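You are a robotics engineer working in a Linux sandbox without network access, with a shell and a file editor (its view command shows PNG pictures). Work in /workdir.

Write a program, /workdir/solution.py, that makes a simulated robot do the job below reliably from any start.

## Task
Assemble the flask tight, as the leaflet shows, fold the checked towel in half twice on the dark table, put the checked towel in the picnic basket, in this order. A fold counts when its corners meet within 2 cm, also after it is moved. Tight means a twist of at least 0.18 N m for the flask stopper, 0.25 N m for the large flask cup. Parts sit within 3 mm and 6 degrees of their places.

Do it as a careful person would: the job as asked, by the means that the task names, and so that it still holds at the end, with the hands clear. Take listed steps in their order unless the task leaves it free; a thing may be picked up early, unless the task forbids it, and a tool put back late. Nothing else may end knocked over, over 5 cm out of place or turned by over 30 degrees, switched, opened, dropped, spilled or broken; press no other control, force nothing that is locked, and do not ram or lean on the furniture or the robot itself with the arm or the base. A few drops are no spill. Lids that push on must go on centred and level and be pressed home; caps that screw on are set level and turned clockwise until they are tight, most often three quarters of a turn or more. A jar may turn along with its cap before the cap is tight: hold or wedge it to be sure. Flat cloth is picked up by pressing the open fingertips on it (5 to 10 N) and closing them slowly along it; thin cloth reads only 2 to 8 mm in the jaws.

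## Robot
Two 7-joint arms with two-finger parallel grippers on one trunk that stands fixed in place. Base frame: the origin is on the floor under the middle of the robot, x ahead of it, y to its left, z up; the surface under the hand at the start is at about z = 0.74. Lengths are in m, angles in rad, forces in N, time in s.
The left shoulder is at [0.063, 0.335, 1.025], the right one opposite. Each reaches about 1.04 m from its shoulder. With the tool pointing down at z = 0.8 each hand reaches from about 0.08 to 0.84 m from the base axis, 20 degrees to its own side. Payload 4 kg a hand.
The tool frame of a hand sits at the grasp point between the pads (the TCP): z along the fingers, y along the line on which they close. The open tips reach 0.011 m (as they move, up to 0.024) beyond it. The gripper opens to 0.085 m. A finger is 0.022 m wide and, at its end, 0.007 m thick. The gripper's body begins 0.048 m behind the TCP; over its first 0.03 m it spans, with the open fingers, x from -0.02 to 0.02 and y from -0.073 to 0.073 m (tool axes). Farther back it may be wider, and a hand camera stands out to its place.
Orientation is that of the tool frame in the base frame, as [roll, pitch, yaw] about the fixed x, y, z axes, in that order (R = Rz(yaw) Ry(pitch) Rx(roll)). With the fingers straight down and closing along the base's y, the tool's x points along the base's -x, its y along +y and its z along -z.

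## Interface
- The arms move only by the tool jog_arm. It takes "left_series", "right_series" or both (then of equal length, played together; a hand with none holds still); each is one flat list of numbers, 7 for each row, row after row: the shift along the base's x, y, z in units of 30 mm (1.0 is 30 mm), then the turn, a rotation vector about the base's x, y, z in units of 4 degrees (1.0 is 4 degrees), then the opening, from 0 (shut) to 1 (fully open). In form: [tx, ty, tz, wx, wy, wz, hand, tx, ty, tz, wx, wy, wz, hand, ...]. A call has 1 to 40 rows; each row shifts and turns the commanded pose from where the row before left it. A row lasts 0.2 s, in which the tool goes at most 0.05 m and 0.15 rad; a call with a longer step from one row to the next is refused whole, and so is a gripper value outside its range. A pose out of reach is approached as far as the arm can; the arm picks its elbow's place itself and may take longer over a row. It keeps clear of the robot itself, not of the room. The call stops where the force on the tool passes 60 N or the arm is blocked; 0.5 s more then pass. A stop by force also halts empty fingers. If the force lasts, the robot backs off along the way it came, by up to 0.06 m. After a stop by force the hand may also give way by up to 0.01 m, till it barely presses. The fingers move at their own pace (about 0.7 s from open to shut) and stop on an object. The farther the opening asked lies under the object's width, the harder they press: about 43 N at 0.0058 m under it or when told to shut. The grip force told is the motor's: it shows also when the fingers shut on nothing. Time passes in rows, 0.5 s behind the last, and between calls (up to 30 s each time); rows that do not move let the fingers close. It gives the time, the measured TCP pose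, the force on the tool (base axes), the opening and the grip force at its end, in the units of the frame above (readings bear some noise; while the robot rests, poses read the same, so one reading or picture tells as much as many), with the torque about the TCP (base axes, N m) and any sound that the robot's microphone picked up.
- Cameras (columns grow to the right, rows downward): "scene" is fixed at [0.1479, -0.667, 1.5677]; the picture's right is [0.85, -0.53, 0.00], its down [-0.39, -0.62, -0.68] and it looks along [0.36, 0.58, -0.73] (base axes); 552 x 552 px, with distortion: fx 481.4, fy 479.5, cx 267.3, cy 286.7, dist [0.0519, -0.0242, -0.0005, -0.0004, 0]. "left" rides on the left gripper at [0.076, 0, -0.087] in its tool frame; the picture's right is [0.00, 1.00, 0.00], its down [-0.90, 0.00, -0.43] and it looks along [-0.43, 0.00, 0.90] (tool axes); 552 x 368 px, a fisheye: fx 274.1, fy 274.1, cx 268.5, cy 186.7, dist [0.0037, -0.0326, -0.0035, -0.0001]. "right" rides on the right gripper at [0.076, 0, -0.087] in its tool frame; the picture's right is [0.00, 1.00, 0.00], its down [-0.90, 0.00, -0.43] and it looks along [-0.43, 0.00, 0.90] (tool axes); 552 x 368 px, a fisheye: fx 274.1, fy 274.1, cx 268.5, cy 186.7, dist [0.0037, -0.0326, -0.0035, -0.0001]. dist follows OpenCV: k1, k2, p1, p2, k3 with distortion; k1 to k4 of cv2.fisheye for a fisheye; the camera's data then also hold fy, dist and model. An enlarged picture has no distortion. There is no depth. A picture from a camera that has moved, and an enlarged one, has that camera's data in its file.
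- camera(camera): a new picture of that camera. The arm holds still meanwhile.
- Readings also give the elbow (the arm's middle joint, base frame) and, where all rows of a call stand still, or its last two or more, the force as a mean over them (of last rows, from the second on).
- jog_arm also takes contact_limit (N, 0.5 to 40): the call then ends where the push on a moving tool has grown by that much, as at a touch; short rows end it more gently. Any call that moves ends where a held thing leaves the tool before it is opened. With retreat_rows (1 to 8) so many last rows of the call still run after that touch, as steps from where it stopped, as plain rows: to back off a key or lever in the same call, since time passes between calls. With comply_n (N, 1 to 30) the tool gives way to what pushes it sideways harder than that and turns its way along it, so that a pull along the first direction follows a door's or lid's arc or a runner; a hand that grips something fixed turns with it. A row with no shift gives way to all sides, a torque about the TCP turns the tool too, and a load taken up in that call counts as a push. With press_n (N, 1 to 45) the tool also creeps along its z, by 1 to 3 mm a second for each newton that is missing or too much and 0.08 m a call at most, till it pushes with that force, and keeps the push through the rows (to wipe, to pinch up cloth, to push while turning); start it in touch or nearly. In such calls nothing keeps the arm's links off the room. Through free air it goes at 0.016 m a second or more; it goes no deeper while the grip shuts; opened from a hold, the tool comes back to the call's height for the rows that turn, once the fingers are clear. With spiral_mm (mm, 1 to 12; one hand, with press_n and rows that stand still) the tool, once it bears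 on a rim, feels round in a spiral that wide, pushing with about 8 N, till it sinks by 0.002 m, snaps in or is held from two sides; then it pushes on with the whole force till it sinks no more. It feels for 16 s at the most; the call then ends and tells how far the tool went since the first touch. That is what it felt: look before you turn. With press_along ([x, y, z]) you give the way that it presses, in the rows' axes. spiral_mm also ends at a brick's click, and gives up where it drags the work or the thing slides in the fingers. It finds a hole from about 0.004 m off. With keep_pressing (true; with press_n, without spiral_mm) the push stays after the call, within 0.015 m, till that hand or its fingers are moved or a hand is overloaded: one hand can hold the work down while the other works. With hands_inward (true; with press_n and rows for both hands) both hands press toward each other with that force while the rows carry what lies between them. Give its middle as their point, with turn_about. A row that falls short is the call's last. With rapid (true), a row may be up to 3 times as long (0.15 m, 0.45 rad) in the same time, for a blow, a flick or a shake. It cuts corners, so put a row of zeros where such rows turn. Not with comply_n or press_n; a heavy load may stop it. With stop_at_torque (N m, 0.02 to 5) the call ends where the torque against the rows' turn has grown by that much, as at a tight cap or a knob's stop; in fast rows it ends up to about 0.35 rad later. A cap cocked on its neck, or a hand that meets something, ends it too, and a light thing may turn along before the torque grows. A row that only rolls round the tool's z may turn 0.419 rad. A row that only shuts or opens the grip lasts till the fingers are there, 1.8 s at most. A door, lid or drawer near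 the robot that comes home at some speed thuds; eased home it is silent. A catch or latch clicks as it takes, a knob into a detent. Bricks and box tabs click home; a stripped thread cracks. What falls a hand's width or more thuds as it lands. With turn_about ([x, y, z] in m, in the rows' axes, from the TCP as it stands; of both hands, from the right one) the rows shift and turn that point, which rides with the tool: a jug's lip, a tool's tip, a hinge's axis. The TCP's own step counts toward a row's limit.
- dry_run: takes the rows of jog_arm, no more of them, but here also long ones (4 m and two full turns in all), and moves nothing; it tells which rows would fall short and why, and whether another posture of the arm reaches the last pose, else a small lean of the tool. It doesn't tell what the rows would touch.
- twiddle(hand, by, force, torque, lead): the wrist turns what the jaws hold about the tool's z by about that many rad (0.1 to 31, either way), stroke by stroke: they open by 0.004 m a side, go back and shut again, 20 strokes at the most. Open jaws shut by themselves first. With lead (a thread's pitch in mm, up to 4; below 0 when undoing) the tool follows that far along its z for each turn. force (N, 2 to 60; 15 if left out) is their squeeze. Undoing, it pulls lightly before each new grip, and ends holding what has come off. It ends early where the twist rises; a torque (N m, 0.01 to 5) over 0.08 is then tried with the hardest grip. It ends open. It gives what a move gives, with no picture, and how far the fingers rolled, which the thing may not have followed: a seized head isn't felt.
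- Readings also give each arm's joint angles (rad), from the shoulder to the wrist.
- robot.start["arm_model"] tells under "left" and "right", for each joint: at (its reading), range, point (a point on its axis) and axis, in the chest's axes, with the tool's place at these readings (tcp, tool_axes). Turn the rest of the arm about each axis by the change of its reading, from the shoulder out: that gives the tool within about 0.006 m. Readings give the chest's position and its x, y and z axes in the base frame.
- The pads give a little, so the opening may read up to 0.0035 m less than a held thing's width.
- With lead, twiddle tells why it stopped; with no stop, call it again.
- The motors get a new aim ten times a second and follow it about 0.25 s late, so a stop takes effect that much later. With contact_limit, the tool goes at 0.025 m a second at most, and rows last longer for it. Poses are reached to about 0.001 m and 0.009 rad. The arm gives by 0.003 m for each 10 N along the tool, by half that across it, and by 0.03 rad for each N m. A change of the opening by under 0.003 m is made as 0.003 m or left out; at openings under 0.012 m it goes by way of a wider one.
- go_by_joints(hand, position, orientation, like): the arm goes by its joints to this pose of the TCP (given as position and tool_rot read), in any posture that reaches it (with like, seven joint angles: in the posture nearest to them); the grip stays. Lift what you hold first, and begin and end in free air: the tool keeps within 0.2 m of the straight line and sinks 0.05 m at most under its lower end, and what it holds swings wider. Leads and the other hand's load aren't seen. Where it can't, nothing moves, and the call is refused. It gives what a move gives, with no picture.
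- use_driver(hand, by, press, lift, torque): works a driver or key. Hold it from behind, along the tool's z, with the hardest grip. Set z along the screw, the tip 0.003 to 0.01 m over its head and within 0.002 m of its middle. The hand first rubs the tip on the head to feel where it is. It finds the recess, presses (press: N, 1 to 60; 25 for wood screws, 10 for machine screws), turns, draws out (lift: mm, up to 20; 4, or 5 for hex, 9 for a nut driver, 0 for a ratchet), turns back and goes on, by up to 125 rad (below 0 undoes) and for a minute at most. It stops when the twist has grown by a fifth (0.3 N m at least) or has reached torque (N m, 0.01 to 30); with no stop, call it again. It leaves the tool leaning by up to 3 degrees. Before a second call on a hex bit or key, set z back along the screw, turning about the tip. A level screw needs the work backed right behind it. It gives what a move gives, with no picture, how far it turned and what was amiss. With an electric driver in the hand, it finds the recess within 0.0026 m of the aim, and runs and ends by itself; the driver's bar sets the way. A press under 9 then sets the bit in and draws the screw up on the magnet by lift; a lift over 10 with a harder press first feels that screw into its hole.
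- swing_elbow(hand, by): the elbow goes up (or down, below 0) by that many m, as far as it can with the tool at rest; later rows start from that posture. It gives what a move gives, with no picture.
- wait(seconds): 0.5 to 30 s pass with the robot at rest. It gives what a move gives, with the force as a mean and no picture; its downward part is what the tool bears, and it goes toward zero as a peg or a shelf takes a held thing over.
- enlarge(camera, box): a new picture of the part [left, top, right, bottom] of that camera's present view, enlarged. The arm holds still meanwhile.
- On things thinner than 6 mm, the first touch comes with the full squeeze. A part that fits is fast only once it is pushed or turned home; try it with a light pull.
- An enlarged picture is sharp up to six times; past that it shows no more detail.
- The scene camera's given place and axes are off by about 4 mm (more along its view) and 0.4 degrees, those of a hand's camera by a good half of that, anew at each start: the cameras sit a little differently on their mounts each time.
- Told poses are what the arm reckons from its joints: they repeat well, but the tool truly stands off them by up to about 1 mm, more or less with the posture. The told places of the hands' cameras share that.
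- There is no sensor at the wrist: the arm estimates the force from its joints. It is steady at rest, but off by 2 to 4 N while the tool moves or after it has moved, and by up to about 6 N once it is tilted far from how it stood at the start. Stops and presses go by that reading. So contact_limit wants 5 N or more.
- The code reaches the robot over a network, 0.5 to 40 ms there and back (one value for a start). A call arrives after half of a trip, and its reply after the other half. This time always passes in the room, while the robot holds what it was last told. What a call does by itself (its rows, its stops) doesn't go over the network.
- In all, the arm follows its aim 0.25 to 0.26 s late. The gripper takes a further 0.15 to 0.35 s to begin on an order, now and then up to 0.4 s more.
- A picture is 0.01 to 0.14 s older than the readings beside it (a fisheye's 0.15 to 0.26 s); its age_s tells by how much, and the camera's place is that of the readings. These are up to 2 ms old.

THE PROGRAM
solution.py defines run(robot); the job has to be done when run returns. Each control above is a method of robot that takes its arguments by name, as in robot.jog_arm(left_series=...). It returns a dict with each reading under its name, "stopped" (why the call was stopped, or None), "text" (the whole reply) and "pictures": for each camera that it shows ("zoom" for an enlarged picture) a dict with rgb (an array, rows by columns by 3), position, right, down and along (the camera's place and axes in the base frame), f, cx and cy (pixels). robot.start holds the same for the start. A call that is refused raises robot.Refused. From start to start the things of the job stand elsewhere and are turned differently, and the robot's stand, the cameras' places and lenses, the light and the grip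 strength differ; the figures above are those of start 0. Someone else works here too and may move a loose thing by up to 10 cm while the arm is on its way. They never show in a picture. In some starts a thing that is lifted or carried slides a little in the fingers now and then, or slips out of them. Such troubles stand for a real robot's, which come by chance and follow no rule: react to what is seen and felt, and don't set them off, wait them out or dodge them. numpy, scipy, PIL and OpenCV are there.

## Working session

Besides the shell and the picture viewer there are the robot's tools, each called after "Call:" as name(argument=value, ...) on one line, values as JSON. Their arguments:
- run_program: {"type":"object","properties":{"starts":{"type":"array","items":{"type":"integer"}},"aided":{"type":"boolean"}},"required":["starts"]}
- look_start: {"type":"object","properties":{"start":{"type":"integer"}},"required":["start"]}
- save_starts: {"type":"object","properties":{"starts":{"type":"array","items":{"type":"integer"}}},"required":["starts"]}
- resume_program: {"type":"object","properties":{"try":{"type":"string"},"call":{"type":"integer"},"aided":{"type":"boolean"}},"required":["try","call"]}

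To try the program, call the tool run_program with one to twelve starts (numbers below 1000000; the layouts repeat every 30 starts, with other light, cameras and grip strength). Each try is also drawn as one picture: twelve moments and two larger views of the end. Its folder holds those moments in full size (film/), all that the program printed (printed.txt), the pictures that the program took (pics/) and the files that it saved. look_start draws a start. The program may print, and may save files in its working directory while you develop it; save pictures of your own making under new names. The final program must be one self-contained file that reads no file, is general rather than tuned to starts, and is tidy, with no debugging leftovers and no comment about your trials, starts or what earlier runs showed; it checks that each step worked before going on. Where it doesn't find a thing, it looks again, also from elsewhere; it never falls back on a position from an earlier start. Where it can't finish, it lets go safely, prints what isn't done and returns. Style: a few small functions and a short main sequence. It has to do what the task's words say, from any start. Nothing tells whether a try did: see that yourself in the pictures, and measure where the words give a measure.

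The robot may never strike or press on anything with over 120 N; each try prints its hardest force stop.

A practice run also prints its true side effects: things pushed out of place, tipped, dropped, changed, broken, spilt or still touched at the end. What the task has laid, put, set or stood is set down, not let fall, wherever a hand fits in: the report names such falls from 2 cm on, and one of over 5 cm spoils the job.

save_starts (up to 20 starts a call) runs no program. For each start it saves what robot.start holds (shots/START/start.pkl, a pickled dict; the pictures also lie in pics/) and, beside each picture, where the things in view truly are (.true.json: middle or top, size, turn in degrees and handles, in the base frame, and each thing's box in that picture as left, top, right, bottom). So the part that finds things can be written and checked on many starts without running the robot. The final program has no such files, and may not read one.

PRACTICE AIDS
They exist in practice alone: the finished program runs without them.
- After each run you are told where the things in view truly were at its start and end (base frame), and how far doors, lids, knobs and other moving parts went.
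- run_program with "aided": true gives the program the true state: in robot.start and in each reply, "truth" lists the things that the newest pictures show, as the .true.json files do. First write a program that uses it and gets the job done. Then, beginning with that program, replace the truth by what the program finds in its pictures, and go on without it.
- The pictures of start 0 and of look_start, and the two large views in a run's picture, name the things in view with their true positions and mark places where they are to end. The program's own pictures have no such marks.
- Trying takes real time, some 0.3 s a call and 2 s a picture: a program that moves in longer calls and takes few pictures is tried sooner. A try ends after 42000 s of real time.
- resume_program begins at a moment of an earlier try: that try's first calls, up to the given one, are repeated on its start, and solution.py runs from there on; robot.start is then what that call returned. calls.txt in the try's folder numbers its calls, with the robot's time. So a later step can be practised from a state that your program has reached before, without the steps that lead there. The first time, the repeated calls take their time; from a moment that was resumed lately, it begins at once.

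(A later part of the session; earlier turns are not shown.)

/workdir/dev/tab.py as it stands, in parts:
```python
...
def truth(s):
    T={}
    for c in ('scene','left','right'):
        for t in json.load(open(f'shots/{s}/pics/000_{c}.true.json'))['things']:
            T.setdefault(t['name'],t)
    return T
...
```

```bash
cd /workdir && cat src/b_see.py src/c_table.py
```

```text
def in_view(camera, points):
    """Which points a hand camera sees past its open fingers."""
    column, row = np.moveaxis(project(camera, points), -1, 0)
    u, v = (column - camera["cx"]) / camera["f"], (row - camera["cy"]) / camera["f"]
    return (np.hypot(u, v) < 0.93) & (row > 1) & (v < 0.5) & ((v < 0.11) | (np.abs(u) < 0.26))


def tones(rgb, wood):
    """Log lightness, redness and blueness, each against the table's colour."""
    red, green, blue = np.moveaxis(np.log((rgb + 4.0) / (wood + 4.0)), -1, 0)
    return np.stack([green, red - green, blue - green], -1).astype(np.float32)


def wood_colour(camera):
    """The table's colour in this picture."""
    pixels = camera["rgb"][::3, ::3].reshape(-1, 3).astype(float) + 1
    red, green, blue = pixels.T
    brown = (red > 1.25 * green) & (red < 1.65 * green) & (green > 1.2 * blue) & (green < 1.7 * blue) & (red > 45)
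    return np.median(pixels[brown] if brown.sum() > 200 else pixels, axis=0)


def annulus(inner, outer, pitch):
    """A filter that takes the mean between two radii."""
    steps = np.arange(-round(outer / pitch) - 1, round(outer / pitch) + 2) * pitch
    radius = np.hypot(*np.meshgrid(steps, steps))
    weights = np.clip(np.minimum(radius - inner, outer - radius) / pitch + 0.5, 0, 1)
    return (weights / weights.sum()).astype(np.float32)


def disc(radius):
    return cv2.getStructuringElement(cv2.MORPH_ELLIPSE, (2 * radius + 1, 2 * radius + 1))


class Grid:
    """Square cells over a stretch of the table; the first index runs along x."""

    def __init__(self, low, high, pitch):
        self.low, self.pitch = np.array(low, float), pitch
        self.xy = np.stack(np.meshgrid(*(np.arange(a, b, pitch) for a, b in zip(low, high)), indexing="ij"), -1)
        self.shape = self.xy.shape[:2]

    def level(self, height):
        return np.dstack([self.xy, np.full(self.shape, TABLE + height)])

    def lookup(self, values, xy):
        index = np.moveaxis((np.asarray(xy)[..., :2] - self.low) / self.pitch, -1, 0)
        return ndimage.map_coordinates(values, index.reshape(2, -1), order=1, mode="nearest").reshape(index.shape[1:])


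def hull(mask):
    """The filled convex hull of a mask."""
    filled = np.zeros(mask.shape, np.uint8)
    if mask.any():
        cv2.fillConvexPoly(filled, cv2.convexHull(cv2.findNonZero(mask.astype(np.uint8))), 1)
    return filled > 0


def blobs(mask):
    """The connected pieces of a mask, largest first."""
    labels, count = ndimage.label(mask)
    sizes = np.bincount(labels.ravel())[1:]
    return [labels == index + 1 for index in np.argsort(-sizes)[:20]] if count else []


def morph(mask, operation, radius):
    return cv2.morphologyEx(mask.astype(np.uint8), operation, disc(radius)) > 0


# ---------------------------------------------------------------- the flask's parts

# Sizes in m. radius: of the outline; waist: where the pads take it, so far (hold) under its top;
# hole, rim: radii of the top face; tone: that face's colour, as tones() gives it;
# seat: height of the part's foot in the finished flask; thread: how far it screws down to that.
Part = namedtuple("Part", "name radius waist hold hole rim height tone seat thread")
FLASK = Part("tea flask", 0.0303, 0.0234, 0.028, 0.0148, 0.0176, 0.162, (0.70, -0.32, 0.29), 0.000, 0)
SLEEVE = Part("cork sleeve", 0.0303, 0.0303, 0.008, 0.0273, 0.0303, 0.060, (0.25, -0.04, -0.05), 0.030, 0)
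BAND = Part("grip band", 0.0303, 0.0303, 0.010, 0.0273, 0.0303, 0.018, (0.42, -0.08, -0.65), 0.090, 0)
RING = Part("shoulder ring", 0.0282, 0.0282, 0.008, 0.0239, 0.0282, 0.010, (0.15, 0.20, -0.12), 0.130, 0)
INFUSER = Part("leaf infuser", 0.0173, 0.0173, 0.005, 0.0109, 0.0173, 0.050, (0.70, -0.31, 0.31), 0.120, 0)
SEAL = Part("stopper seal", 0.0174, 0.0174, 0.007, 0.0079, 0.0174, 0.012, (-0.30, 0.65, 0.23), 0.167, 0)
STOPPER = Part("flask stopper", 0.0174, 0.0174, 0.011, 0, 0.0172, 0.023, (-0.15, -0.30, 0.32), 0.170, 0.006)
SMALL_CUP = Part("small flask cup", 0.0222, 0.0222, 0.020, 0, 0.0219, 0.048, (0.95, -0.32, 0.28), 0.150, 0)
LARGE_CUP = Part("large flask cup", 0.0270, 0.0270, 0.020, 0, 0.0267, 0.062, (0.20, -0.65, 0.14), 0.140, 0.006)
PARTS = (SLEEVE, BAND, RING, INFUSER, SEAL, STOPPER, SMALL_CUP, LARGE_CUP)
TONE_WEIGHTS = np.array([0.4, 1.5, 1.0], np.float32)


def rims_of(part):
    return [radius for radius in (part.hole, part.rim) if radius]


def stray(image, part):
    """How far these tones lie from that of the part's top."""
    return length((image - np.float32(part.tone)) * TONE_WEIGHTS)


def likeness(part, image, pitch):
    """For each cell of a level view in tones, how much it looks like the middle of the part's top."""
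    def mean(values, inner, outer):
        return cv2.filter2D(values, -1, annulus(inner, outer, pitch))

    radius = 0.022 if part is FLASK else part.rim
    inner = part.hole + 0.0007 if part.hole else -1
    face = mean(image, inner, radius - 0.0007)
    contrast = [length(face - mean(image, radius + 0.002, radius + 0.006))]
    if part.hole:
        contrast.append(length(face - mean(image, part.hole - 0.005, part.hole - 0.001)))
    contrast = np.minimum(np.mean(contrast, 0), 2 * np.min(contrast, 0)).clip(0, 0.6)
    return contrast - 2 * mean(stray(image, part), inner, radius - 0.0007)


def candidates(part, views, on_table):
    """The likeliest places of a part in these hand pictures, best first."""
    grid = Grid((0.2, -0.8), (0.95, 0.85), 0.002)
    total, weight = np.zeros(grid.shape), np.zeros(grid.shape)
    points = grid.level(part.height)
    for view in views:
        row, column = ((view["position"][:2] - grid.low) / grid.pitch).astype(int)
        window = np.s_[max(row - 170, 0):row + 170, max(column - 140, 0):max(column + 140, 1)]
        seen = cv2.erode(in_view(view, points[window]).astype(np.uint8), disc(int(part.radius / grid.pitch)),
                         borderValue=0)
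        rays = view["position"] - points[window]
        share = seen * (rays[..., 2] / length(rays)) ** 6
        total[window] += share * likeness(part, tones(sample(view, points[window]), wood_colour(view)), grid.pitch)
        weight[window] += share
    score = np.where((weight > 0.05) & on_table(grid.xy), total / (weight + 1e-9), -9)
    peaks = np.argwhere((score == ndimage.maximum_filter(score, 21)) & (score > -9))
    peaks = sorted(map(tuple, peaks), key=lambda cell: -score[cell])[:4]
    return [grid.xy[cell] for cell in peaks]


# ---------------------------------------------------------------- the table

Thing = namedtuple("Thing", "xy part")


class Table:
    """What stands where: the top's edges, leaflets, low clutter, and loose things as upright cylinders."""

    def __init__(self, views):
        self.grid = grid = Grid((0.1, -1.1), (1.05, 0.95), 0.005)
        points, x = grid.level(0), grid.xy[..., 0]
        seen = np.array([in_view(view, points) for view in views])
        light, red, blue = np.moveaxis([tones(sample(view, points), wood_colour(view)) for view in views], -1, 0)
        wood = seen & (np.abs(light + 0.05) < 0.45) & (np.abs(red + 0.04) < 0.11) & (np.abs(blue - 0.04) < 0.12)
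        grey = seen & (red < -0.17) & (blue > 0.12)
        self.bare = morph(wood.sum(0) > 0.25 * seen.sum(0), cv2.MORPH_OPEN, 1)
        top = blobs(morph(self.bare, cv2.MORPH_OPEN, 3))[0]
        self.front, self.back = np.percentile(x[top], [0.2, 99.8])
        self.top = hull(blobs(morph(self.bare, cv2.MORPH_OPEN, 1))[0])
        paper = (grey.sum(0) > 0.5 * seen.sum(0)) & ~self.bare & (x > self.front) & (x < self.back - 0.01)
        self.tall = x > self.back + 0.03
        for sheet in blobs(morph(morph(paper, cv2.MORPH_CLOSE, 1), cv2.MORPH_OPEN, 3)):
            if sheet.sum() > 150 and x[sheet].max() > self.back - 0.1 and x[sheet].min() > self.front + 0.15:
                self.tall |= hull(sheet)
        self.clutter = morph(~self.bare & (x > self.front + 0.02), cv2.MORPH_OPEN, 1) | self.tall
        self.to_tall, self.to_clutter = self.distances(self.tall), self.distances(self.clutter)
        self.things = {}

    def distances(self, mask):
        return ndimage.distance_transform_edt(~mask) * self.grid.pitch

    def wipe(self, xy, radius):
        """Strike a loose thing's own traces from the clutter."""
        away = length(self.grid.xy - xy)
        labels, _ = ndimage.label(self.clutter)
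        for label in set(labels[away < radius]) - {0}:
            trace = labels == label
            self.clutter &= ~(trace if away[trace].max() < radius + 0.06 else away < radius + 0.01)
        self.to_clutter = self.distances(self.clutter | self.tall)

    def holds(self, xy):
        """Whether a thing could stand at these places."""
        return (self.grid.lookup(self.top, xy) & (xy[..., 0] > self.front + 0.01) & (xy[..., 0] < self.back - 0.01)
                & (self.grid.lookup(self.to_tall, xy) > 0.01))

    def apart(self, xy, but=()):
        """How far these places lie from the nearest loose thing's middle."""
        return np.min([np.ones(np.shape(xy)[:-1])] + [length(xy - thing.xy) for name, thing in self.things.items()
                                                      if name not in but], 0)

    def room(self, centres, radii, but=(), slack=0):
        """The least gap between these balls and everything that stands on the table, give or take the slack."""
        xy, height = centres[..., :2], centres[..., 2] - TABLE
        sides = [(self.grid.lookup(self.to_tall, xy), 0.29), (self.grid.lookup(self.to_clutter, xy) - slack, 0.075)]
        sides += [(length(xy - thing.xy) - thing.part.radius - slack, thing.part.height)
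                  for name, thing in self.things.items() if name not in but]
        gaps = [np.hypot(np.maximum(across, 0), np.maximum(height - top, 0)) for across, top in sides]
        return (np.min(gaps, 0) - radii).min(-1)

    def spots(self, name, near, apart):
        """Free places for a loose thing, best first: so far from the others, and near this place."""
        xy = self.grid.xy[::3, ::3].reshape(-1, 2)
        xy = xy[(xy[:, 0] > self.front + 0.055) & (self.grid.lookup(self.to_clutter, xy) > 0.055)]
        gap = self.apart(xy, [name])
        order = np.argsort(0.1 * length(xy - near) - np.minimum(gap, apart))
        return xy[order][gap[order] > 0.07]


def hand_balls(position, attitude, width, load=None):
    """Balls that cover the hand and its load."""
    pad = width / 2
    paired = [(0, pad + 0.004, 0.008, 0.012), (0, pad + 0.012, -0.018, 0.015), (0, 0.052, -0.058, 0.022),
              (0.076, 0.02, -0.1, 0.03)]
    balls = paired + [(x, -y, z, radius) for x, y, z, radius in paired]
    balls = np.array(balls + [(0, 0, -z, 0.045) for z in (0.1, 0.15, 0.2, 0.25, 0.31)])
    centres, radii = position + balls[:, :3] @ tool_axes(attitude).T, balls[:, 3]
    if load:
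        radius = load.part.radius
        centres, radii = np.vstack([centres, position - UP * (load.hang - radius / 2)]), np.append(radii, radius)
    return centres, radii


def hand_room(table, poses, width, load=None, but=(), slack=0):
    return min(table.room(*hand_balls(*pose, width, load), but, slack) for pose in poses)


def draw_in(arm, position, attitude):
    """The place nearest to this one, at its height, that the arm reaches in this attitude."""
    outward = np.append(heading(bearing(position - 0.31 * tool_axes(attitude)[:, 2] - arm.shoulder)), 0)
    for shift in sorted(np.arange(-0.3, 0.15, 0.01), key=abs):
        if arm.reaches(position + shift * outward, attitude, 0.008):
            return position + shift * outward
    return position


def travel(arm, table, position, attitude, pause=0):
    """Go up, across and down to a pose, high enough to clear everything on the way even if it was shifted."""
    routes = []
    for height in np.arange(max(arm.aim[2], position[2]) - TABLE, 0.5, 0.03):
        over_start = draw_in(arm, at(arm.aim, height), arm.attitude)
        over_end = draw_in(arm, at(position, height), attitude)
        across = arm.line(over_end, attitude, 0.035, start=(over_start, arm.attitude))
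        across = [(over_start, arm.attitude)] + [(draw_in(arm, *pose), pose[1]) for pose in across]
        room = hand_room(table, across, arm.width, arm.load, slack=0.1)
        routes.append((min(room, 0.02) - 0.001 * height, across + [(position, attitude)]))
        if room > 0.02:
            break
    poses = []
    for pose in max(routes, key=lambda route: route[0])[1]:
        poses += arm.line(*pose, step=0.045, start=poses[-1] if poses else None)
    if not play({arm: poses + poses[-1:] * pause}):
        raise Mishap(f"the {arm.side} arm was stopped on its way")


def best_attitude(arm, table, poses_of, width, pitches=(0,), but=()):
    """(room, attitude) in which the arm reaches all positions of poses_of(attitude) with the most room."""
    choices = []
    for pitch in pitches:
        for yaw in np.arange(-3.6, 3.6, 0.15):
            attitude = np.array([yaw, pitch, 0])
            poses = [(position, attitude) for position in poses_of(attitude)]
            if all(arm.reaches(*pose) for pose in poses):
                room = hand_room(table, poses, width, but=but)
                twist = abs(yaw - bearing(poses[0][0] - arm.shoulder))
                choices.append((min(room, 0.025) - 0.002 * twist - 0.03 * abs(pitch), room, attitude))
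    return max(choices, key=lambda choice: choice[0])[1:] if choices else (-1, None)


def rest_pose(arm):
    return np.array([0.42, 1.45 * arm.shoulder[1], 1.12]), np.array([0, 0.1, 0])


def rest(arm, table):
    """Park the arm high up on its own side, with its elbow up."""
    if length(arm.aim - rest_pose(arm)[0]) > 0.001:
        travel(arm, table, *rest_pose(arm))
    if abs(arm.read("joint angles")[2]) > 0.6:
        arm.swing(*rest_pose(arm))


def survey(arms):
    """Hand pictures of the whole table, in a far row and a near row."""
    play({arm: arm.line([0.42, arm.aim[1], 1.15]) for arm in arms})
    for arm in arms:
        arm.swing(*rest_pose(arm))
    views = []
    for x, pitch, order in [(0.58, 0.445, 1), (0.46, -0.15, -1)]:
        for sideways in [(0.6, -0.2), (0.4, -0.4), (0.2, -0.6), (0.0, -0.75)][::order]:
            paths = {arm: arm.line([x, y, 1.08], (0, pitch, 0)) for arm, y in zip(arms, sideways)}
            play({arm: poses + poses[-1:] * 2 for arm, poses in paths.items()})
            views += [arm.picture() for arm in arms]
    for index, arm in enumerate(arms):
        arm.wood = np.median([wood_colour(view) for view in views[index::2]], 0)
    return views
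```

```bash
cd /workdir && cat src/d_flask.py
```

```text
# ---------------------------------------------------------------- finding and carrying parts

Load = namedtuple("Load", "part hang")      # hang: the TCP's height above the part's foot
LEANS = (0, 0.2, 0.35, 0.5, 0.65)           # pitches that take a hand beyond its upright reach


def lens_over(point, attitude, distance=0.187):
    """Where the TCP stands when the hand camera is straight above this point."""
    return point + distance * UP - tool_axes(attitude) @ LENS


def measure(arm, thing):
    """The exact middle of a thing's top face, seen from above, or None if it isn't about there."""
    part, top = thing.part, at(thing.xy, thing.part.height)
    picture = arm.close_up(top, part.rim + 0.016)
    centre, contrast = fit_rims(picture, top, rims_of(part), 0.009)
    face = sample(picture, (centre + max((part.hole + part.rim) / 2, part.rim - 0.003) * SPOKES)[None])
    unlike = np.percentile(stray(tones(face, arm.wood), part), 80)
    log("measure", part.name, part.height, (centre - top)[:2], "c", contrast / len(rims_of(part)), "u", unlike, np.median(tones(face, arm.wood)[0], 0))
    if contrast < 0.25 * len(rims_of(part)) or unlike > 0.6:
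        return None
    return (centre - arm.axes @ arm.lens_error)[:2]


def look_around(arm, table, thing, spread):
    """Likely places of a thing, from three new pictures around where it was."""
    views = []
    for sideways in (-spread, 0, spread):
        target = at(thing.xy + [0, sideways], 0)
        attitude = np.array([bearing(target - arm.shoulder), 0.2, 0])
        travel(arm, table, draw_in(arm, lens_over(target, attitude, 0.44), attitude), attitude, pause=3)
        views.append(arm.picture())
    return candidates(thing.part, views, lambda xy: table.holds(xy) & (table.apart(xy, [thing.part.name]) > 0.03))


def locate(arm, table, name):
    """Look straight down on a thing and note where it stands; search for it if it isn't there."""
    last = table.things[name]
    for spread in (0, 0.08, 0.25, 0.45):
        for xy in look_around(arm, table, last, spread)[:2] if spread else [last.xy]:
            table.things[name] = thing = last._replace(xy=xy)
            top = at(xy, thing.part.height)
            room, attitude = best_attitude(arm, table, lambda pose: [lens_over(top, pose)], arm.width, LEANS)
            if room > 0:
                travel(arm, table, lens_over(top, attitude), attitude, pause=3)
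                xy = measure(arm, thing)
                if xy is not None:
                    table.things[name] = thing._replace(xy=xy)
                    return xy
        table.things[name] = last
    raise Failure(f"the {name} is nowhere to be seen")


def calibrate(arm, table):
    """Find the hand camera's sideways error by looking at the flask from three sides."""
    top = at(locate(arm, table, FLASK.name), FLASK.height)
    equations, sightings = [], []
    for turn in (-1.4, 0, 1.4):
        attitude = np.array([bearing(top - arm.shoulder) + turn, 0, 0])
        travel(arm, table, lens_over(top, attitude), attitude, pause=3)
        sightings.append(measure(arm, table.things[FLASK.name]))
        equations.append(np.hstack([np.eye(2), arm.axes[:2, :2]]))
    if any(sighting is None for sighting in sightings):
        raise Mishap("the flask went out of sight")
    solution, residue = np.linalg.lstsq(np.vstack(equations), np.hstack(sightings), rcond=None)[:2]
    log("calibrate", solution, np.sqrt(residue))
    if residue[0] > 0.001 ** 2:
        raise Mishap("the sightings of the flask disagree")
    arm.lens_error += np.append(solution[2:], 0)


def grasp_point(thing, attitude):
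    """Where the TCP stands to hold a thing by its top."""
    part = thing.part
    tips = at(thing.xy, max(part.height - part.hold, 0.002 + 0.011 * np.sin(attitude[1])))
    return tips - tip_reach(2 * part.waist) * tool_axes(attitude)[:, 2]


def open_width(part):
    return min(2 * part.waist + 0.022, JAWS)


def grasp_attitude(arm, table, thing, pitches=(0,)):
    """The best attitude in which the arm can take or leave a thing, or None."""
    def poses_of(attitude):
        return [grasp_point(thing, attitude) + lift * UP for lift in (0, 0.05)]

    room, attitude = best_attitude(arm, table, poses_of, open_width(thing.part), pitches, [thing.part.name])
    return attitude if room > 0.004 else None


def holds(arm):
    return abs(arm.opening - 2 * arm.load.part.waist) < 0.004


def pick(arm, table, name, attitude):
    """Take a thing that was just located, and lift it off the table."""
    thing = table.things[name]
    grasp = grasp_point(thing, attitude)
    arm.width = open_width(thing.part)
    travel(arm, table, grasp + (thing.part.hold + 0.012) * UP, attitude)
    if not arm.go(grasp + 0.001 * UP, contact_limit=9):
        raise Mishap(f"the fingers met something beside the {name}")
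    arm.settle(grasp, attitude)
    arm.grip(2 * thing.part.waist - 0.007)
    arm.load = Load(thing.part, grasp[2] - TABLE)
    show(arm, "picked " + name)
    if not holds(arm):
        raise Mishap(f"the fingers missed the {name}")


def let_go(arm):
    """Open the fingers and draw them up off the load."""
    part, arm.load = arm.load.part, None
    arm.grip(min(2 * part.waist + 0.016, JAWS))
    arm.go(arm.aim + (part.hold + 0.01) * UP)


def put_down(arm, table, spots):
    """Stand the load on the first of these places that the arm can get to."""
    part, hang = arm.load
    for xy in spots:
        attitude = grasp_attitude(arm, table, Thing(xy, part), [arm.attitude[1]])
        if attitude is not None:
            stand = grasp_point(Thing(xy, part), attitude)
            travel(arm, table, stand + 0.025 * UP, attitude)
            arm.go(stand - 0.003 * UP, contact_limit=6)
            table.things[part.name] = Thing(xy, part)
            return let_go(arm)
    raise Failure(f"there is no room for the {part.name}")


def move(arms, table, name, spots):
    """Carry a thing to one of these places, with the first arm that can take it."""
    for arm, other in (arms, arms[::-1]):
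        if grasp_attitude(arm, table, table.things[name], LEANS) is not None:
            rest(other, table)
            locate(arm, table, name)
            attitude = grasp_attitude(arm, table, table.things[name], LEANS)
            if attitude is None:
                raise Mishap(f"the {name} got out of reach")
            pick(arm, table, name, attitude)
            del table.things[name]
            return put_down(arm, table, spots)
    raise Failure(f"neither hand can take the {name}")


def recover(arms, table):
    """After a mishap: stand a held part on the table, and get the hands clear."""
    for arm in arms:
        if arm.load and holds(arm):
            table.things.pop(arm.load.part.name, None)
            put_down(arm, table, table.spots(arm.load.part.name, arm.aim[:2], 0.11))
        elif arm.load:
            table.things[arm.load.part.name] = Thing(arm.position[:2], arm.load.part)
            let_go(arm)


def persist(arms, table, step, *arguments):
    """Do a step, starting it anew after each mishap."""
    for _ in range(5):
        try:
            return step(arms, table, *arguments)
        except Mishap as mishap:
            print(f"{mishap}; trying again")
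            log("MISHAP", mishap); show(arms[0], "mishap"); show(arms[1], "mishap")
            recover(arms, table)
    raise Failure(f"{step.__name__} kept going wrong")


# ---------------------------------------------------------------- assembling the flask

def workable(arms, table, xy):
    """Whether the first arm can build on a flask here while the second holds it from the side."""
    builder, holder = (length(xy - arm.shoulder[:2]) for arm in arms)
    return ((0.36 < builder) & (builder < 0.6) & (0.73 < holder) & (holder < 0.97)
            & (table.grid.lookup(table.to_tall, xy) > 0.15) & (xy[..., 0] > table.front + 0.035))


def work_spots(arms, table):
    spots = table.spots(FLASK.name, table.things[FLASK.name].xy, 0.12)
    return spots[workable(arms, table, spots)]


def share_roles(arms, table):
    """(builder, holder): the arm that can take more of the parts builds."""
    def merit(pair):
        within = sum(grasp_attitude(pair[0], table, table.things[part.name]) is not None for part in PARTS)
        return len(work_spots(pair, table)) > 0, within

    return max((arms, arms[::-1]), key=merit)


def set_up(arms, table):
    """Stand the flask where both arms can work on it, and calibrate the builder's camera there."""
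    xy = table.things[FLASK.name].xy
    if not workable(arms, table, xy) or table.apart(xy, [FLASK.name]) < 0.1:
        move(arms, table, FLASK.name, work_spots(arms, table))
    rest(arms[1], table)
    calibrate(arms[0], table)


def in_hand(arm):
    """Where the top of the load sits in the fingers, as the hand camera sees it."""
    part, hang = arm.load
    arm.go(pause=1)
    top = arm.position + arm.axes[:, 2] * (hang - part.height)
    centre, contrast = fit_rims(arm.close_up(top, part.rim + 0.012), top, rims_of(part), 0.009)
    log("in hand", arm.axes.T @ (centre - top), contrast, arm.opening)
    return arm.axes.T @ (centre - top)


def take(arms, table, part):
    """The builder takes a part with its fingers upright, once it stands where that can be done."""
    builder = arms[0]
    if grasp_attitude(builder, table, table.things[part.name]) is None:
        spots = table.spots(part.name, table.things[FLASK.name].xy, 0.12)
        move(arms, table, part.name,
             (xy for xy in spots if grasp_attitude(builder, table, Thing(xy, part)) is not None))
    rest(arms[1], table)
    locate(builder, table, part.name)
    attitude = grasp_attitude(builder, table, table.things[part.name])
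    if attitude is None:
        raise Mishap(f"the {part.name} got out of reach")
    pick(builder, table, part.name, attitude)
    del table.things[part.name]


def lower_onto(arm, xy, depth):
    """Lower the TCP over the flask, feeling for the way in if need be; True if it bears at that height."""
    for spiral in (0, 3):
        if spiral:
            arm.go(pause=2, press_n=8, spiral_mm=spiral)
            show(arm, "spiral")
            xy = arm.position[:2]
        touched = not arm.go(at(xy, depth - 0.006), contact_limit=7)
        show(arm, "down"); log("over seat", arm.position[2] - TABLE - depth)
        if arm.position[2] - TABLE < depth + 0.003:
            return touched
    return False


def hold_flask(holder, table, xy):
    """Take the flask by its sleeve from the side and press it to the table; returns the way back."""
    def approach(turn):
        attitude = np.array([bearing(xy - holder.shoulder[:2]) + turn, 1.35, 0])
        back = -np.append(heading(attitude[0]), 0)
        return [(at(xy, height) + out * back, attitude) for out, height in ((0.2, 0.37), (0.1, 0.115), (0, 0.092))]

    ways = [way for way in map(approach, (0, 0.15, -0.15, 0.3, -0.3)) if all(holder.reaches(*pose) for pose in way)]
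    if not ways:
        raise Failure("the second hand cannot reach the flask")
    way = max(ways, key=lambda way: min(hand_room(table, way, JAWS, but=[FLASK.name]), 0.015))
    holder.grip(JAWS)
    holder.swing(*way[0])
    holder.go(*way[1])
    holder.settle(*way[2])
    holder.grip(0)
    holder.go(pause=3, press_n=16, press_along=[0, 0, -1], keep_pressing=True)
    show(holder, "holding")
    return way[::-1]


def release_flask(holder, way):
    holder.go(holder.position + 0.0003 * UP)
    holder.grip(JAWS)
    for pose in way[1:]:
        holder.go(*pose)
    holder.swing(*rest_pose(holder))


def tighten(arm, part):
    """Screw the held part down till the twist rises, then firm it; True if it is tight at its seat."""
    start = arm.position[2]
    reply = arm.call("twiddle", hand=arm.side, by=24, force=20, torque=0.33, lead=3)
    arm.resync()
    show(arm, "twiddle"); log("sank", start - arm.position[2], tru(arm, part.name))
    arm.width = arm.opening
    arm.go(attitude=[bearing(arm.aim - arm.shoulder) + 0.5, *arm.attitude[1:]])
    arm.grip(0)
    poses = arm.line(attitude=arm.attitude - [0.6, 0, 0], count=20)
    firm = not play({arm: poses}, stop_at_torque=0.33)
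    show(arm, "firm")
    return firm or "twist at the wrist rose" in reply["text"]


def mount(arms, table, part):
    """Take a part and seat it on the flask."""
    builder, holder = arms
    take(arms, table, part)
    hang, gripped = builder.load.hang, in_hand(builder)
    xy = locate(builder, table, FLASK.name)
    flask = table.things[FLASK.name].part
    attitude = np.array([bearing(xy - builder.shoulder[:2]), 0, 0])
    travel(builder, table, at(xy, flask.height + hang + 0.025), attitude)
    builder.settle(at(xy, flask.height + hang + 0.004), attitude)
    if length(in_hand(builder) - gripped) > 0.0015 or not holds(builder):
        raise Mishap(f"the {part.name} slid in the fingers")
    if not lower_onto(builder, xy, max(part.seat + part.thread + hang, flask.height - PALM)):
        builder.go(at(builder.aim, flask.height + hang + 0.02))
        raise Mishap(f"the {part.name} did not go on")
    if part is not SLEEVE:
        builder.go(pause=3, press_n=10)
        show(builder, "press")
    tight = True
    if part.thread:
        way = hold_flask(holder, table, builder.position[:2])
        tight = tighten(builder, part)
    let_go(builder)
    builder.go(at(builder.aim, max(flask.height, part.seat + part.height) + 0.04))
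    if part.thread:
        release_flask(holder, way)
    if not tight:
        raise Failure(f"the {part.name} did not get tight")
    if part.seat + part.height > flask.height:
        crown = part._replace(name=FLASK.name, radius=FLASK.radius, height=part.seat + part.height)
        table.things[FLASK.name] = Thing(builder.position[:2], crown)


def assemble(arms, table, views):
    for part in (FLASK, *PARTS):
        places = candidates(part, views, table.holds)
        if not places:
            raise Failure(f"the {part.name} is nowhere to be seen")
        table.things[part.name] = Thing(places[0], part)
        table.wipe(places[0], part.radius)
    log({name: thing.xy for name, thing in table.things.items()})
    arms = share_roles(arms, table)
    log("builder", arms[0].side)
    persist(arms, table, set_up)
    for part in PARTS:
        persist(arms, table, mount, part)
        log("mounted", part.name, arms[0].read("joint angles"))
    return arms
```

```bash
cd /workdir && cat dev/dbg.py dev/cloth.py dev/x3.py dev/x4.py dev/x5.py dev/tab.py dev/cam.py dev/mont.py dev/common.py mk.sh; ls runs | tail -30; ls runs/020_start2 runs/020_start2/pics | tail -30
```

```text
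import json, time
np.set_printoptions(precision=4, suppress=True, linewidth=200)
def log(*a):
    with open('log.txt','a') as f: print(*[round(float(v),4) if isinstance(v,(float,np.floating)) else v for v in a],file=f)
def show(a,tag):
    L=a.readings; h=a.side
    log(f'  {tag} {h[0]} t',L['clock'],np.round(a.position,4),np.round(a.attitude,2),'F',L[h+'_ft_force'],'T',L[h+'_ft_torque'],'op',L[h+'_opening'],L[h+'_finger_force'])
    for l in L['text'].split('\n'):
        if not l.startswith(('clock','left_','right_','chest','left joints','right joints')): log('      >',l[:200])
def tru(a,n):
    for t in a.readings.get('truth',[]):
        if t['name']==n: return {k:v for k,v in t.items() if k not in('name','size','box','corners')}

import time as _t
def tw(a,tag=''):
    t=tru(a,'checked towel')
    if t is None: a.call('camera',camera='scene'); t=tru(a,'checked towel')
    c=np.array(t['own_corners']); log(tag,'t',a.readings['clock'],'real',round(_t.time()-T0),'corners',np.round((c-[0,0,TABLE])*1000).astype(int).tolist(),'open',t['lies_open'],'top',t['top_z'],{k:v for k,v in t.items() if k not in('centre','own_corners','lies_open','top_z')}); return c
T0=_t.time()
def scene(a,tag=''):
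    a.call('camera',camera='scene'); return tw(a,tag)
def pinch(a,xy,att,width=0.045,force=7,h=0.03):
    a.width=width; z=tool_axes(att)[:,2]; p=at(xy,0)-tip_reach(width)*z+0.011*abs(np.sin(att[1]))*UP
    a.go(p+max(h,0.08)*UP,att); a.go(p+0.012*UP); a.go(p-0.004*UP,contact_limit=6); show(a,'touch')
    rows=[]
    for w in list(np.linspace(width,0,9)[1:])+[0,0]: rows+=[0,0,0,0,0,0,float(w/JAWS)]
    a.call('jog_arm',**{a.side+'_series':rows},press_n=force,press_along=[0,0,-1]); a.width=0; a.resync(); show(a,'pinched')
def top_view(a,xy,name,d=0.45):
    att=np.array([0,0.3,0]); a.go(at(a.aim,max(a.aim[2]-TABLE,0.3))); a.go(draw_in(a,lens_over(at(xy,0),att,d),att),att,pause=3); v=a.picture()
    g=Grid(np.array(xy)-0.25,np.array(xy)+0.25,0.001); im=sample(v,g.level(0.002)).astype(np.uint8)[::-1,::-1,::-1]; cv2.imwrite(name+'.png',im); return v
def arms_of(robot):
    R=dict(robot.start); return Arm(robot,'left',R),Arm(robot,'right',R)

def run(robot):
    R=dict(robot.start); arms=(Arm(robot,'left',R),Arm(robot,'right',R))
    try:
        views=survey(arms); table=Table(views)
        arms=assemble(arms,table,views)
        locate(arms[0],table,FLASK.name)
        rest(arms[0],table); robot.camera(camera='scene')
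    except Failure as f:
        print('FAILED',f); log('FAILED',f); show(arms[0],'end'); show(arms[1],'end')
def yaws(a):
    a.call('camera',camera='scene')
    log('   yaws',{t['name'].split()[-1]:(t.get('yaw'),t['foot_top_z'][0]) for t in a.readings['truth'] if t['name'] in [p.name for p in (FLASK,SLEEVE,STOPPER,SEAL)]}, tru(a,FLASK.name)['centre'])
def run(robot):
    R=dict(robot.start); L=Arm(robot,'left',R); Rt=Arm(robot,'right',R); L.width=0; Rt.width=0
    L.call('twiddle',hand='left',by=10,force=20,torque=0.3,lead=3); L.resync(); show(L,'twiddle'); show(Rt,'hold'); yaws(L)
    L.grip(0.05); L.go(attitude=[1.5,L.attitude[1],L.attitude[2]]); L.grip(0); show(L,'grip')
    for k in range(10):
        ok=L.go(L.aim,L.attitude-[0.08,0,0],pause=2); log(L.read('ft_torque')[2],Rt.read('ft_torque')[2],L.read('ft_force'),L.readings['text'].split('\n')[-1][:80]); yaws(L)
        if not ok: break
def run(robot):
    L,R=arms_of(robot); L.width=0
    L.go(at([0.5,-0.1],0.45),(0,0.2,0),step=0.02); L.go(at([0.5,0.33],0.04),(0,0,0),step=0.03); L.go(at([0.5,0.38],0.03),step=0.02); L.grip(0.04); L.go(L.aim+0.06*UP)
    top_view(L,[0.52,0.17],'v0'); c=scene(L,'released')
import json,pickle,numpy as np
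def truth(s):
    T={}
    for c in ('scene','left','right'):
        for t in json.load(open(f'shots/{s}/pics/000_{c}.true.json'))['things']:
            T.setdefault(t['name'],t)
    return T
if __name__=='__main__':
  names=set()
  for s in range(30):
    T=truth(s); names|=set(T)
    st=pickle.load(open(f'shots/{s}/start.pkl','rb'))
    print('==',s,'L',st['left_position'],'R',st['right_position'],'cam',st['pictures']['scene']['position'],st['pictures']['scene']['along'])
    for n,t in T.items():
        if n in('dark table','picnic basket','flask leaflet'): print('   ',n,{k:v for k,v in t.items() if k not in('name','box')})
    print('   ',' | '.join(f"{n.split()[0][:5]}{n.split()[-1][:3]} {t['centre'][0]:.2f},{t['centre'][1]:.2f}" for n,t in T.items() if 'centre' in t and n in ('tea flask','cork sleeve','grip band','shoulder ring','leaf infuser','stopper seal','small flask cup','flask stopper','large flask cup','checked towel')))
  print(names)
import numpy as np, cv2, json
def load(path):
    c=json.load(open(path.replace('.png','.json')))
    for k in('position','right','down','along'): c[k]=np.array(c[k],float)
    c['rgb']=cv2.imread(path)[:,:,::-1].copy()
    return c
def project(c,P):
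    P=np.asarray(P,float); d=P-c['position']
    x,y,z=d@c['right'],d@c['down'],d@c['along']
    m=c.get('model'); fy=c.get('fy',c['f'])
    if m=='fisheye':
        r=np.hypot(x,y)+1e-12; t=np.arctan2(r,z); k=c['dist']
        s=t*(1+k[0]*t**2+k[1]*t**4+k[2]*t**6+k[3]*t**8)/r; u,v=x*s,y*s
    else:
        u,v=x/z,y/z
        if m=='radial':
            k1,k2,p1,p2,k3=c['dist']; r2=u*u+v*v; s=1+k1*r2+k2*r2**2+k3*r2**3
            u,v=u*s+2*p1*u*v+p2*(r2+2*u*u),v*s+p1*(r2+2*v*v)+2*p2*u*v
    return np.stack([c['cx']+c['f']*u,c['cy']+fy*v],-1)
def circle(x,y,z,r,n=90):
    a=np.linspace(0,2*np.pi,n); return np.c_[x+r*np.cos(a),y+r*np.sin(a),np.full(n,z)]
def draw(im,c,P,col,sc=1):
    q=(project(c,P)+0.5)*sc-0.5
    for p in q: cv2.circle(im,(int(p[0]*16),int(p[1]*16)),8,col,-1,cv2.LINE_AA,4)
import sys,cv2,numpy as np
def mont(files,out,cols=3,w=None,labels=None):
    ims=[cv2.imread(f) if isinstance(f,str) else f for f in files]
    if w: ims=[cv2.resize(i,(w,int(i.shape[0]*w/i.shape[1])),interpolation=cv2.INTER_AREA if w<i.shape[1] else cv2.INTER_CUBIC) for i in ims]
    H=max(i.shape[0] for i in ims); W=max(i.shape[1] for i in ims)
    rows=-(-len(ims)//cols); M=np.zeros((rows*H,cols*W,3),np.uint8)
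    for k,i in enumerate(ims):
        r,c=divmod(k,cols); M[r*H:r*H+i.shape[0],c*W:c*W+i.shape[1]]=i
        lab=labels[k] if labels else ('/'.join(files[k].split('/')[-3::2]) if isinstance(files[k],str) else str(k))
        cv2.putText(M,lab,(c*W+3,r*H+12),0,0.4,(0,255,255),1)
    cv2.imwrite(out,M)
if __name__=='__main__':
    mont(sys.argv[4:],sys.argv[1],int(sys.argv[2]),int(sys.argv[3]) or None)
import sys,glob,os,pickle,json; sys.path.insert(0,'/workdir/dev'); os.chdir('/workdir')
for f in sorted(glob.glob('src/*.py')): exec(compile(open(f).read(),f,'exec'),globals())
from cam import load; from tab import truth; from mont import mont
np.set_printoptions(precision=3,suppress=True,linewidth=200)
#!/bin/sh
cat src/*.py dev/dbg.py "$@" > solution.py && python3 -m py_compile solution.py
008_start6
009_start2
009_start5
010_start2
011_start0
011_start1
011_start10
011_start13
011_start15
011_start19
011_start21
011_start22
011_start29
011_start3
011_start4
011_start8
012_start2
013_start2
014_start2
015_start2
016_start2
017_start0
017_start2
017_start21
017_start22
017_start29
017_start9
018_start2
019_start2
020_start2
runs/020_start2:
calls.txt
film
film.png
log.txt
pics
printed.txt
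solution.py
v0.png

runs/020_start2/pics:
364_left.json
364_left.png
365_left.json
365_left.png
366_right.json
366_right.png
374_left.json
374_left.png
375_scene.json
375_scene.png
```

View /workdir/start0/pics/000_scene.png

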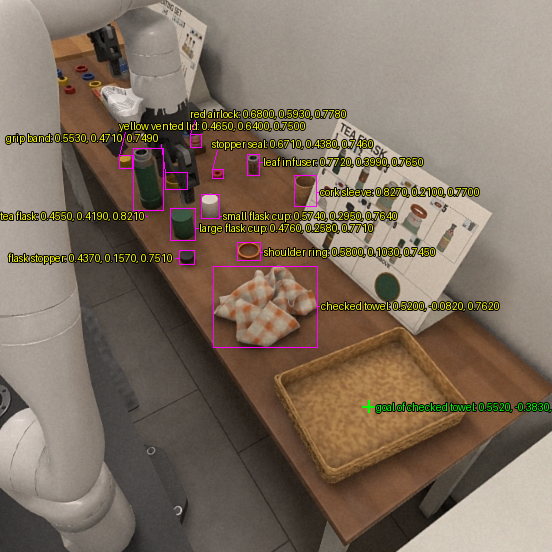

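```bash
cd /workdir && python3 - <<'E'
import sys; sys.path.insert(0,'dev')
from tab import truth
for s in (0,2,9,21):
    T=truth(s)
    for n in ('checked towel','picnic basket','dark table','flask leaflet'):
        print(s,n,T.get(n))
    print([n for n in T])
E
cat runs/020_start2/log.txt; cat runs/020_start2/printed.txt; python3 dev/mont.py pics/m.png 3 552 runs/020_start2/v0.png runs/020_start2/pics/374_left.png runs/020_start2/pics/375_scene.png
```

```text
0 checked towel {'name': 'checked towel', 'centre': [0.52, -0.082, 0.762], 'corners': [[0.599, -0.019, 0.78], [0.404, -0.037, 0.753], [0.451, -0.166, 0.752], [0.609, -0.141, 0.748]], 'top_z': 0.803, 'own_corners': [[0.526, -0.019, 0.741], [0.616, -0.112, 0.78], [0.513, -0.101, 0.795], [0.446, 0.011, 0.741]], 'lies_open': 0.22, 'box': [213, 266, 317, 347]}
0 picnic basket {'name': 'picnic basket', 'top': [0.552, -0.383, 0.745], 'size': [0.195, 0.28], 'yaw': -97.0}
0 dark table {'name': 'dark table', 'top': [0.63, 0.46, 0.74], 'size': [2.0, 0.5], 'yaw': -90.0}
0 flask leaflet None
['tea flask', 'cork sleeve', 'grip band', 'shoulder ring', 'leaf infuser', 'stopper seal', 'small flask cup', 'flask stopper', 'large flask cup', 'checked towel', 'dark table', 'picnic basket', 'yellow vented lid', 'airlock bell', 'red airlock']
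2 checked towel {'name': 'checked towel', 'centre': [0.547, -0.132, 0.762], 'corners': [[0.458, -0.041, 0.741], [0.481, -0.197, 0.76], [0.655, -0.196, 0.772], [0.631, -0.086, 0.766]], 'top_z': 0.809, 'own_corners': [[0.534, -0.098, 0.741], [0.655, -0.196, 0.772], [0.568, -0.145, 0.798], [0.458, -0.041, 0.741]], 'lies_open': 0.23, 'box': [239, 264, 367, 328]}
2 picnic basket {'name': 'picnic basket', 'top': [0.512, -0.433, 0.745], 'size': [0.195, 0.28], 'yaw': -93.0}
2 dark table {'name': 'dark table', 'top': [0.58, 0.41, 0.74], 'size': [2.0, 0.5], 'yaw': -90.0}
2 flask leaflet {'name': 'flask leaflet', 'centre': [0.757, -0.14, 0.883], 'size': [0.42, 0.145, 0.287], 'yaw': -89.0, 'tilt': 0, 'foot_top_z': [0.74, 1.027], 'box': [324, 115, 514, 358]}
['tea flask', 'cork sleeve', 'grip band', 'shoulder ring', 'leaf infuser', 'stopper seal', 'small flask cup', 'flask stopper', 'large flask cup', 'checked towel', 'dark table', 'picnic basket', 'flask leaflet']
9 checked towel {'name': 'checked towel', 'centre': [0.528, -0.172, 0.763], 'corners': [[0.425, -0.093, 0.746], [0.4, -0.142, 0.753], [0.615, -0.27, 0.776], [0.63, -0.141, 0.755]], 'top_z': 0.806, 'own_corners': [[0.547, -0.108, 0.741], [0.615, -0.27, 0.776], [0.547, -0.176, 0.793], [0.495, -0.063, 0.741]], 'lies_open': 0.25, 'box': [286, 221, 379, 301]}
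9 picnic basket {'name': 'picnic basket', 'top': [0.564, -0.42, 0.745], 'size': [0.195, 0.28], 'yaw': -90.0}
9 dark table {'name': 'dark table', 'top': [0.58, 0.41, 0.74], 'size': [2.0, 0.5], 'yaw': -90.0}
9 flask leaflet {'name': 'flask leaflet', 'centre': [0.762, -0.076, 0.883], 'size': [0.42, 0.145, 0.287], 'yaw': -90.0, 'tilt': 0, 'foot_top_z': [0.74, 1.027], 'box': [132, 104, 297, 316]}
['tea flask', 'cork sleeve', 'grip band', 'shoulder ring', 'leaf infuser', 'stopper seal', 'small flask cup', 'flask stopper', 'large flask cup', 'checked towel', 'dark table', 'picnic basket', 'flask leaflet']
21 checked towel {'name': 'checked towel', 'centre': [0.465, -0.547, 0.763], 'corners': [[0.359, -0.475, 0.746], [0.348, -0.574, 0.752], [0.551, -0.612, 0.765], [0.567, -0.503, 0.77]], 'top_z': 0.804, 'own_corners': [[0.482, -0.486, 0.741], [0.564, -0.601, 0.792], [0.47, -0.572, 0.803], [0.427, -0.438, 0.741]], 'lies_open': 0.25, 'box': [293, 213, 398, 316]}
21 picnic basket {'name': 'picnic basket', 'top': [0.528, -0.856, 0.745], 'size': [0.195, 0.28], 'yaw': -90.0}
21 dark table {'name': 'dark table', 'top': [0.58, 0.01, 0.74], 'size': [2.0, 0.5], 'yaw': -90.0}
21 flask leaflet {'name': 'flask leaflet', 'centre': [0.759, -0.511, 0.883], 'size': [0.42, 0.145, 0.287], 'yaw': -90.0, 'tilt': 0, 'foot_top_z': [0.74, 1.027], 'box': [127, 46, 322, 272]}
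['tea flask', 'cork sleeve', 'grip band', 'shoulder ring', 'leaf infuser', 'stopper seal', 'small flask cup', 'flask stopper', 'large flask cup', 'checked towel', 'dark table', 'picnic basket', 'flask leaflet', 'red airlock']
released t 573.0 real 166 corners [[561, 44, 21], [464, 353, 4], [512, 157, 2], [588, 43, 1]] open 0.35 top 0.785 {}
```

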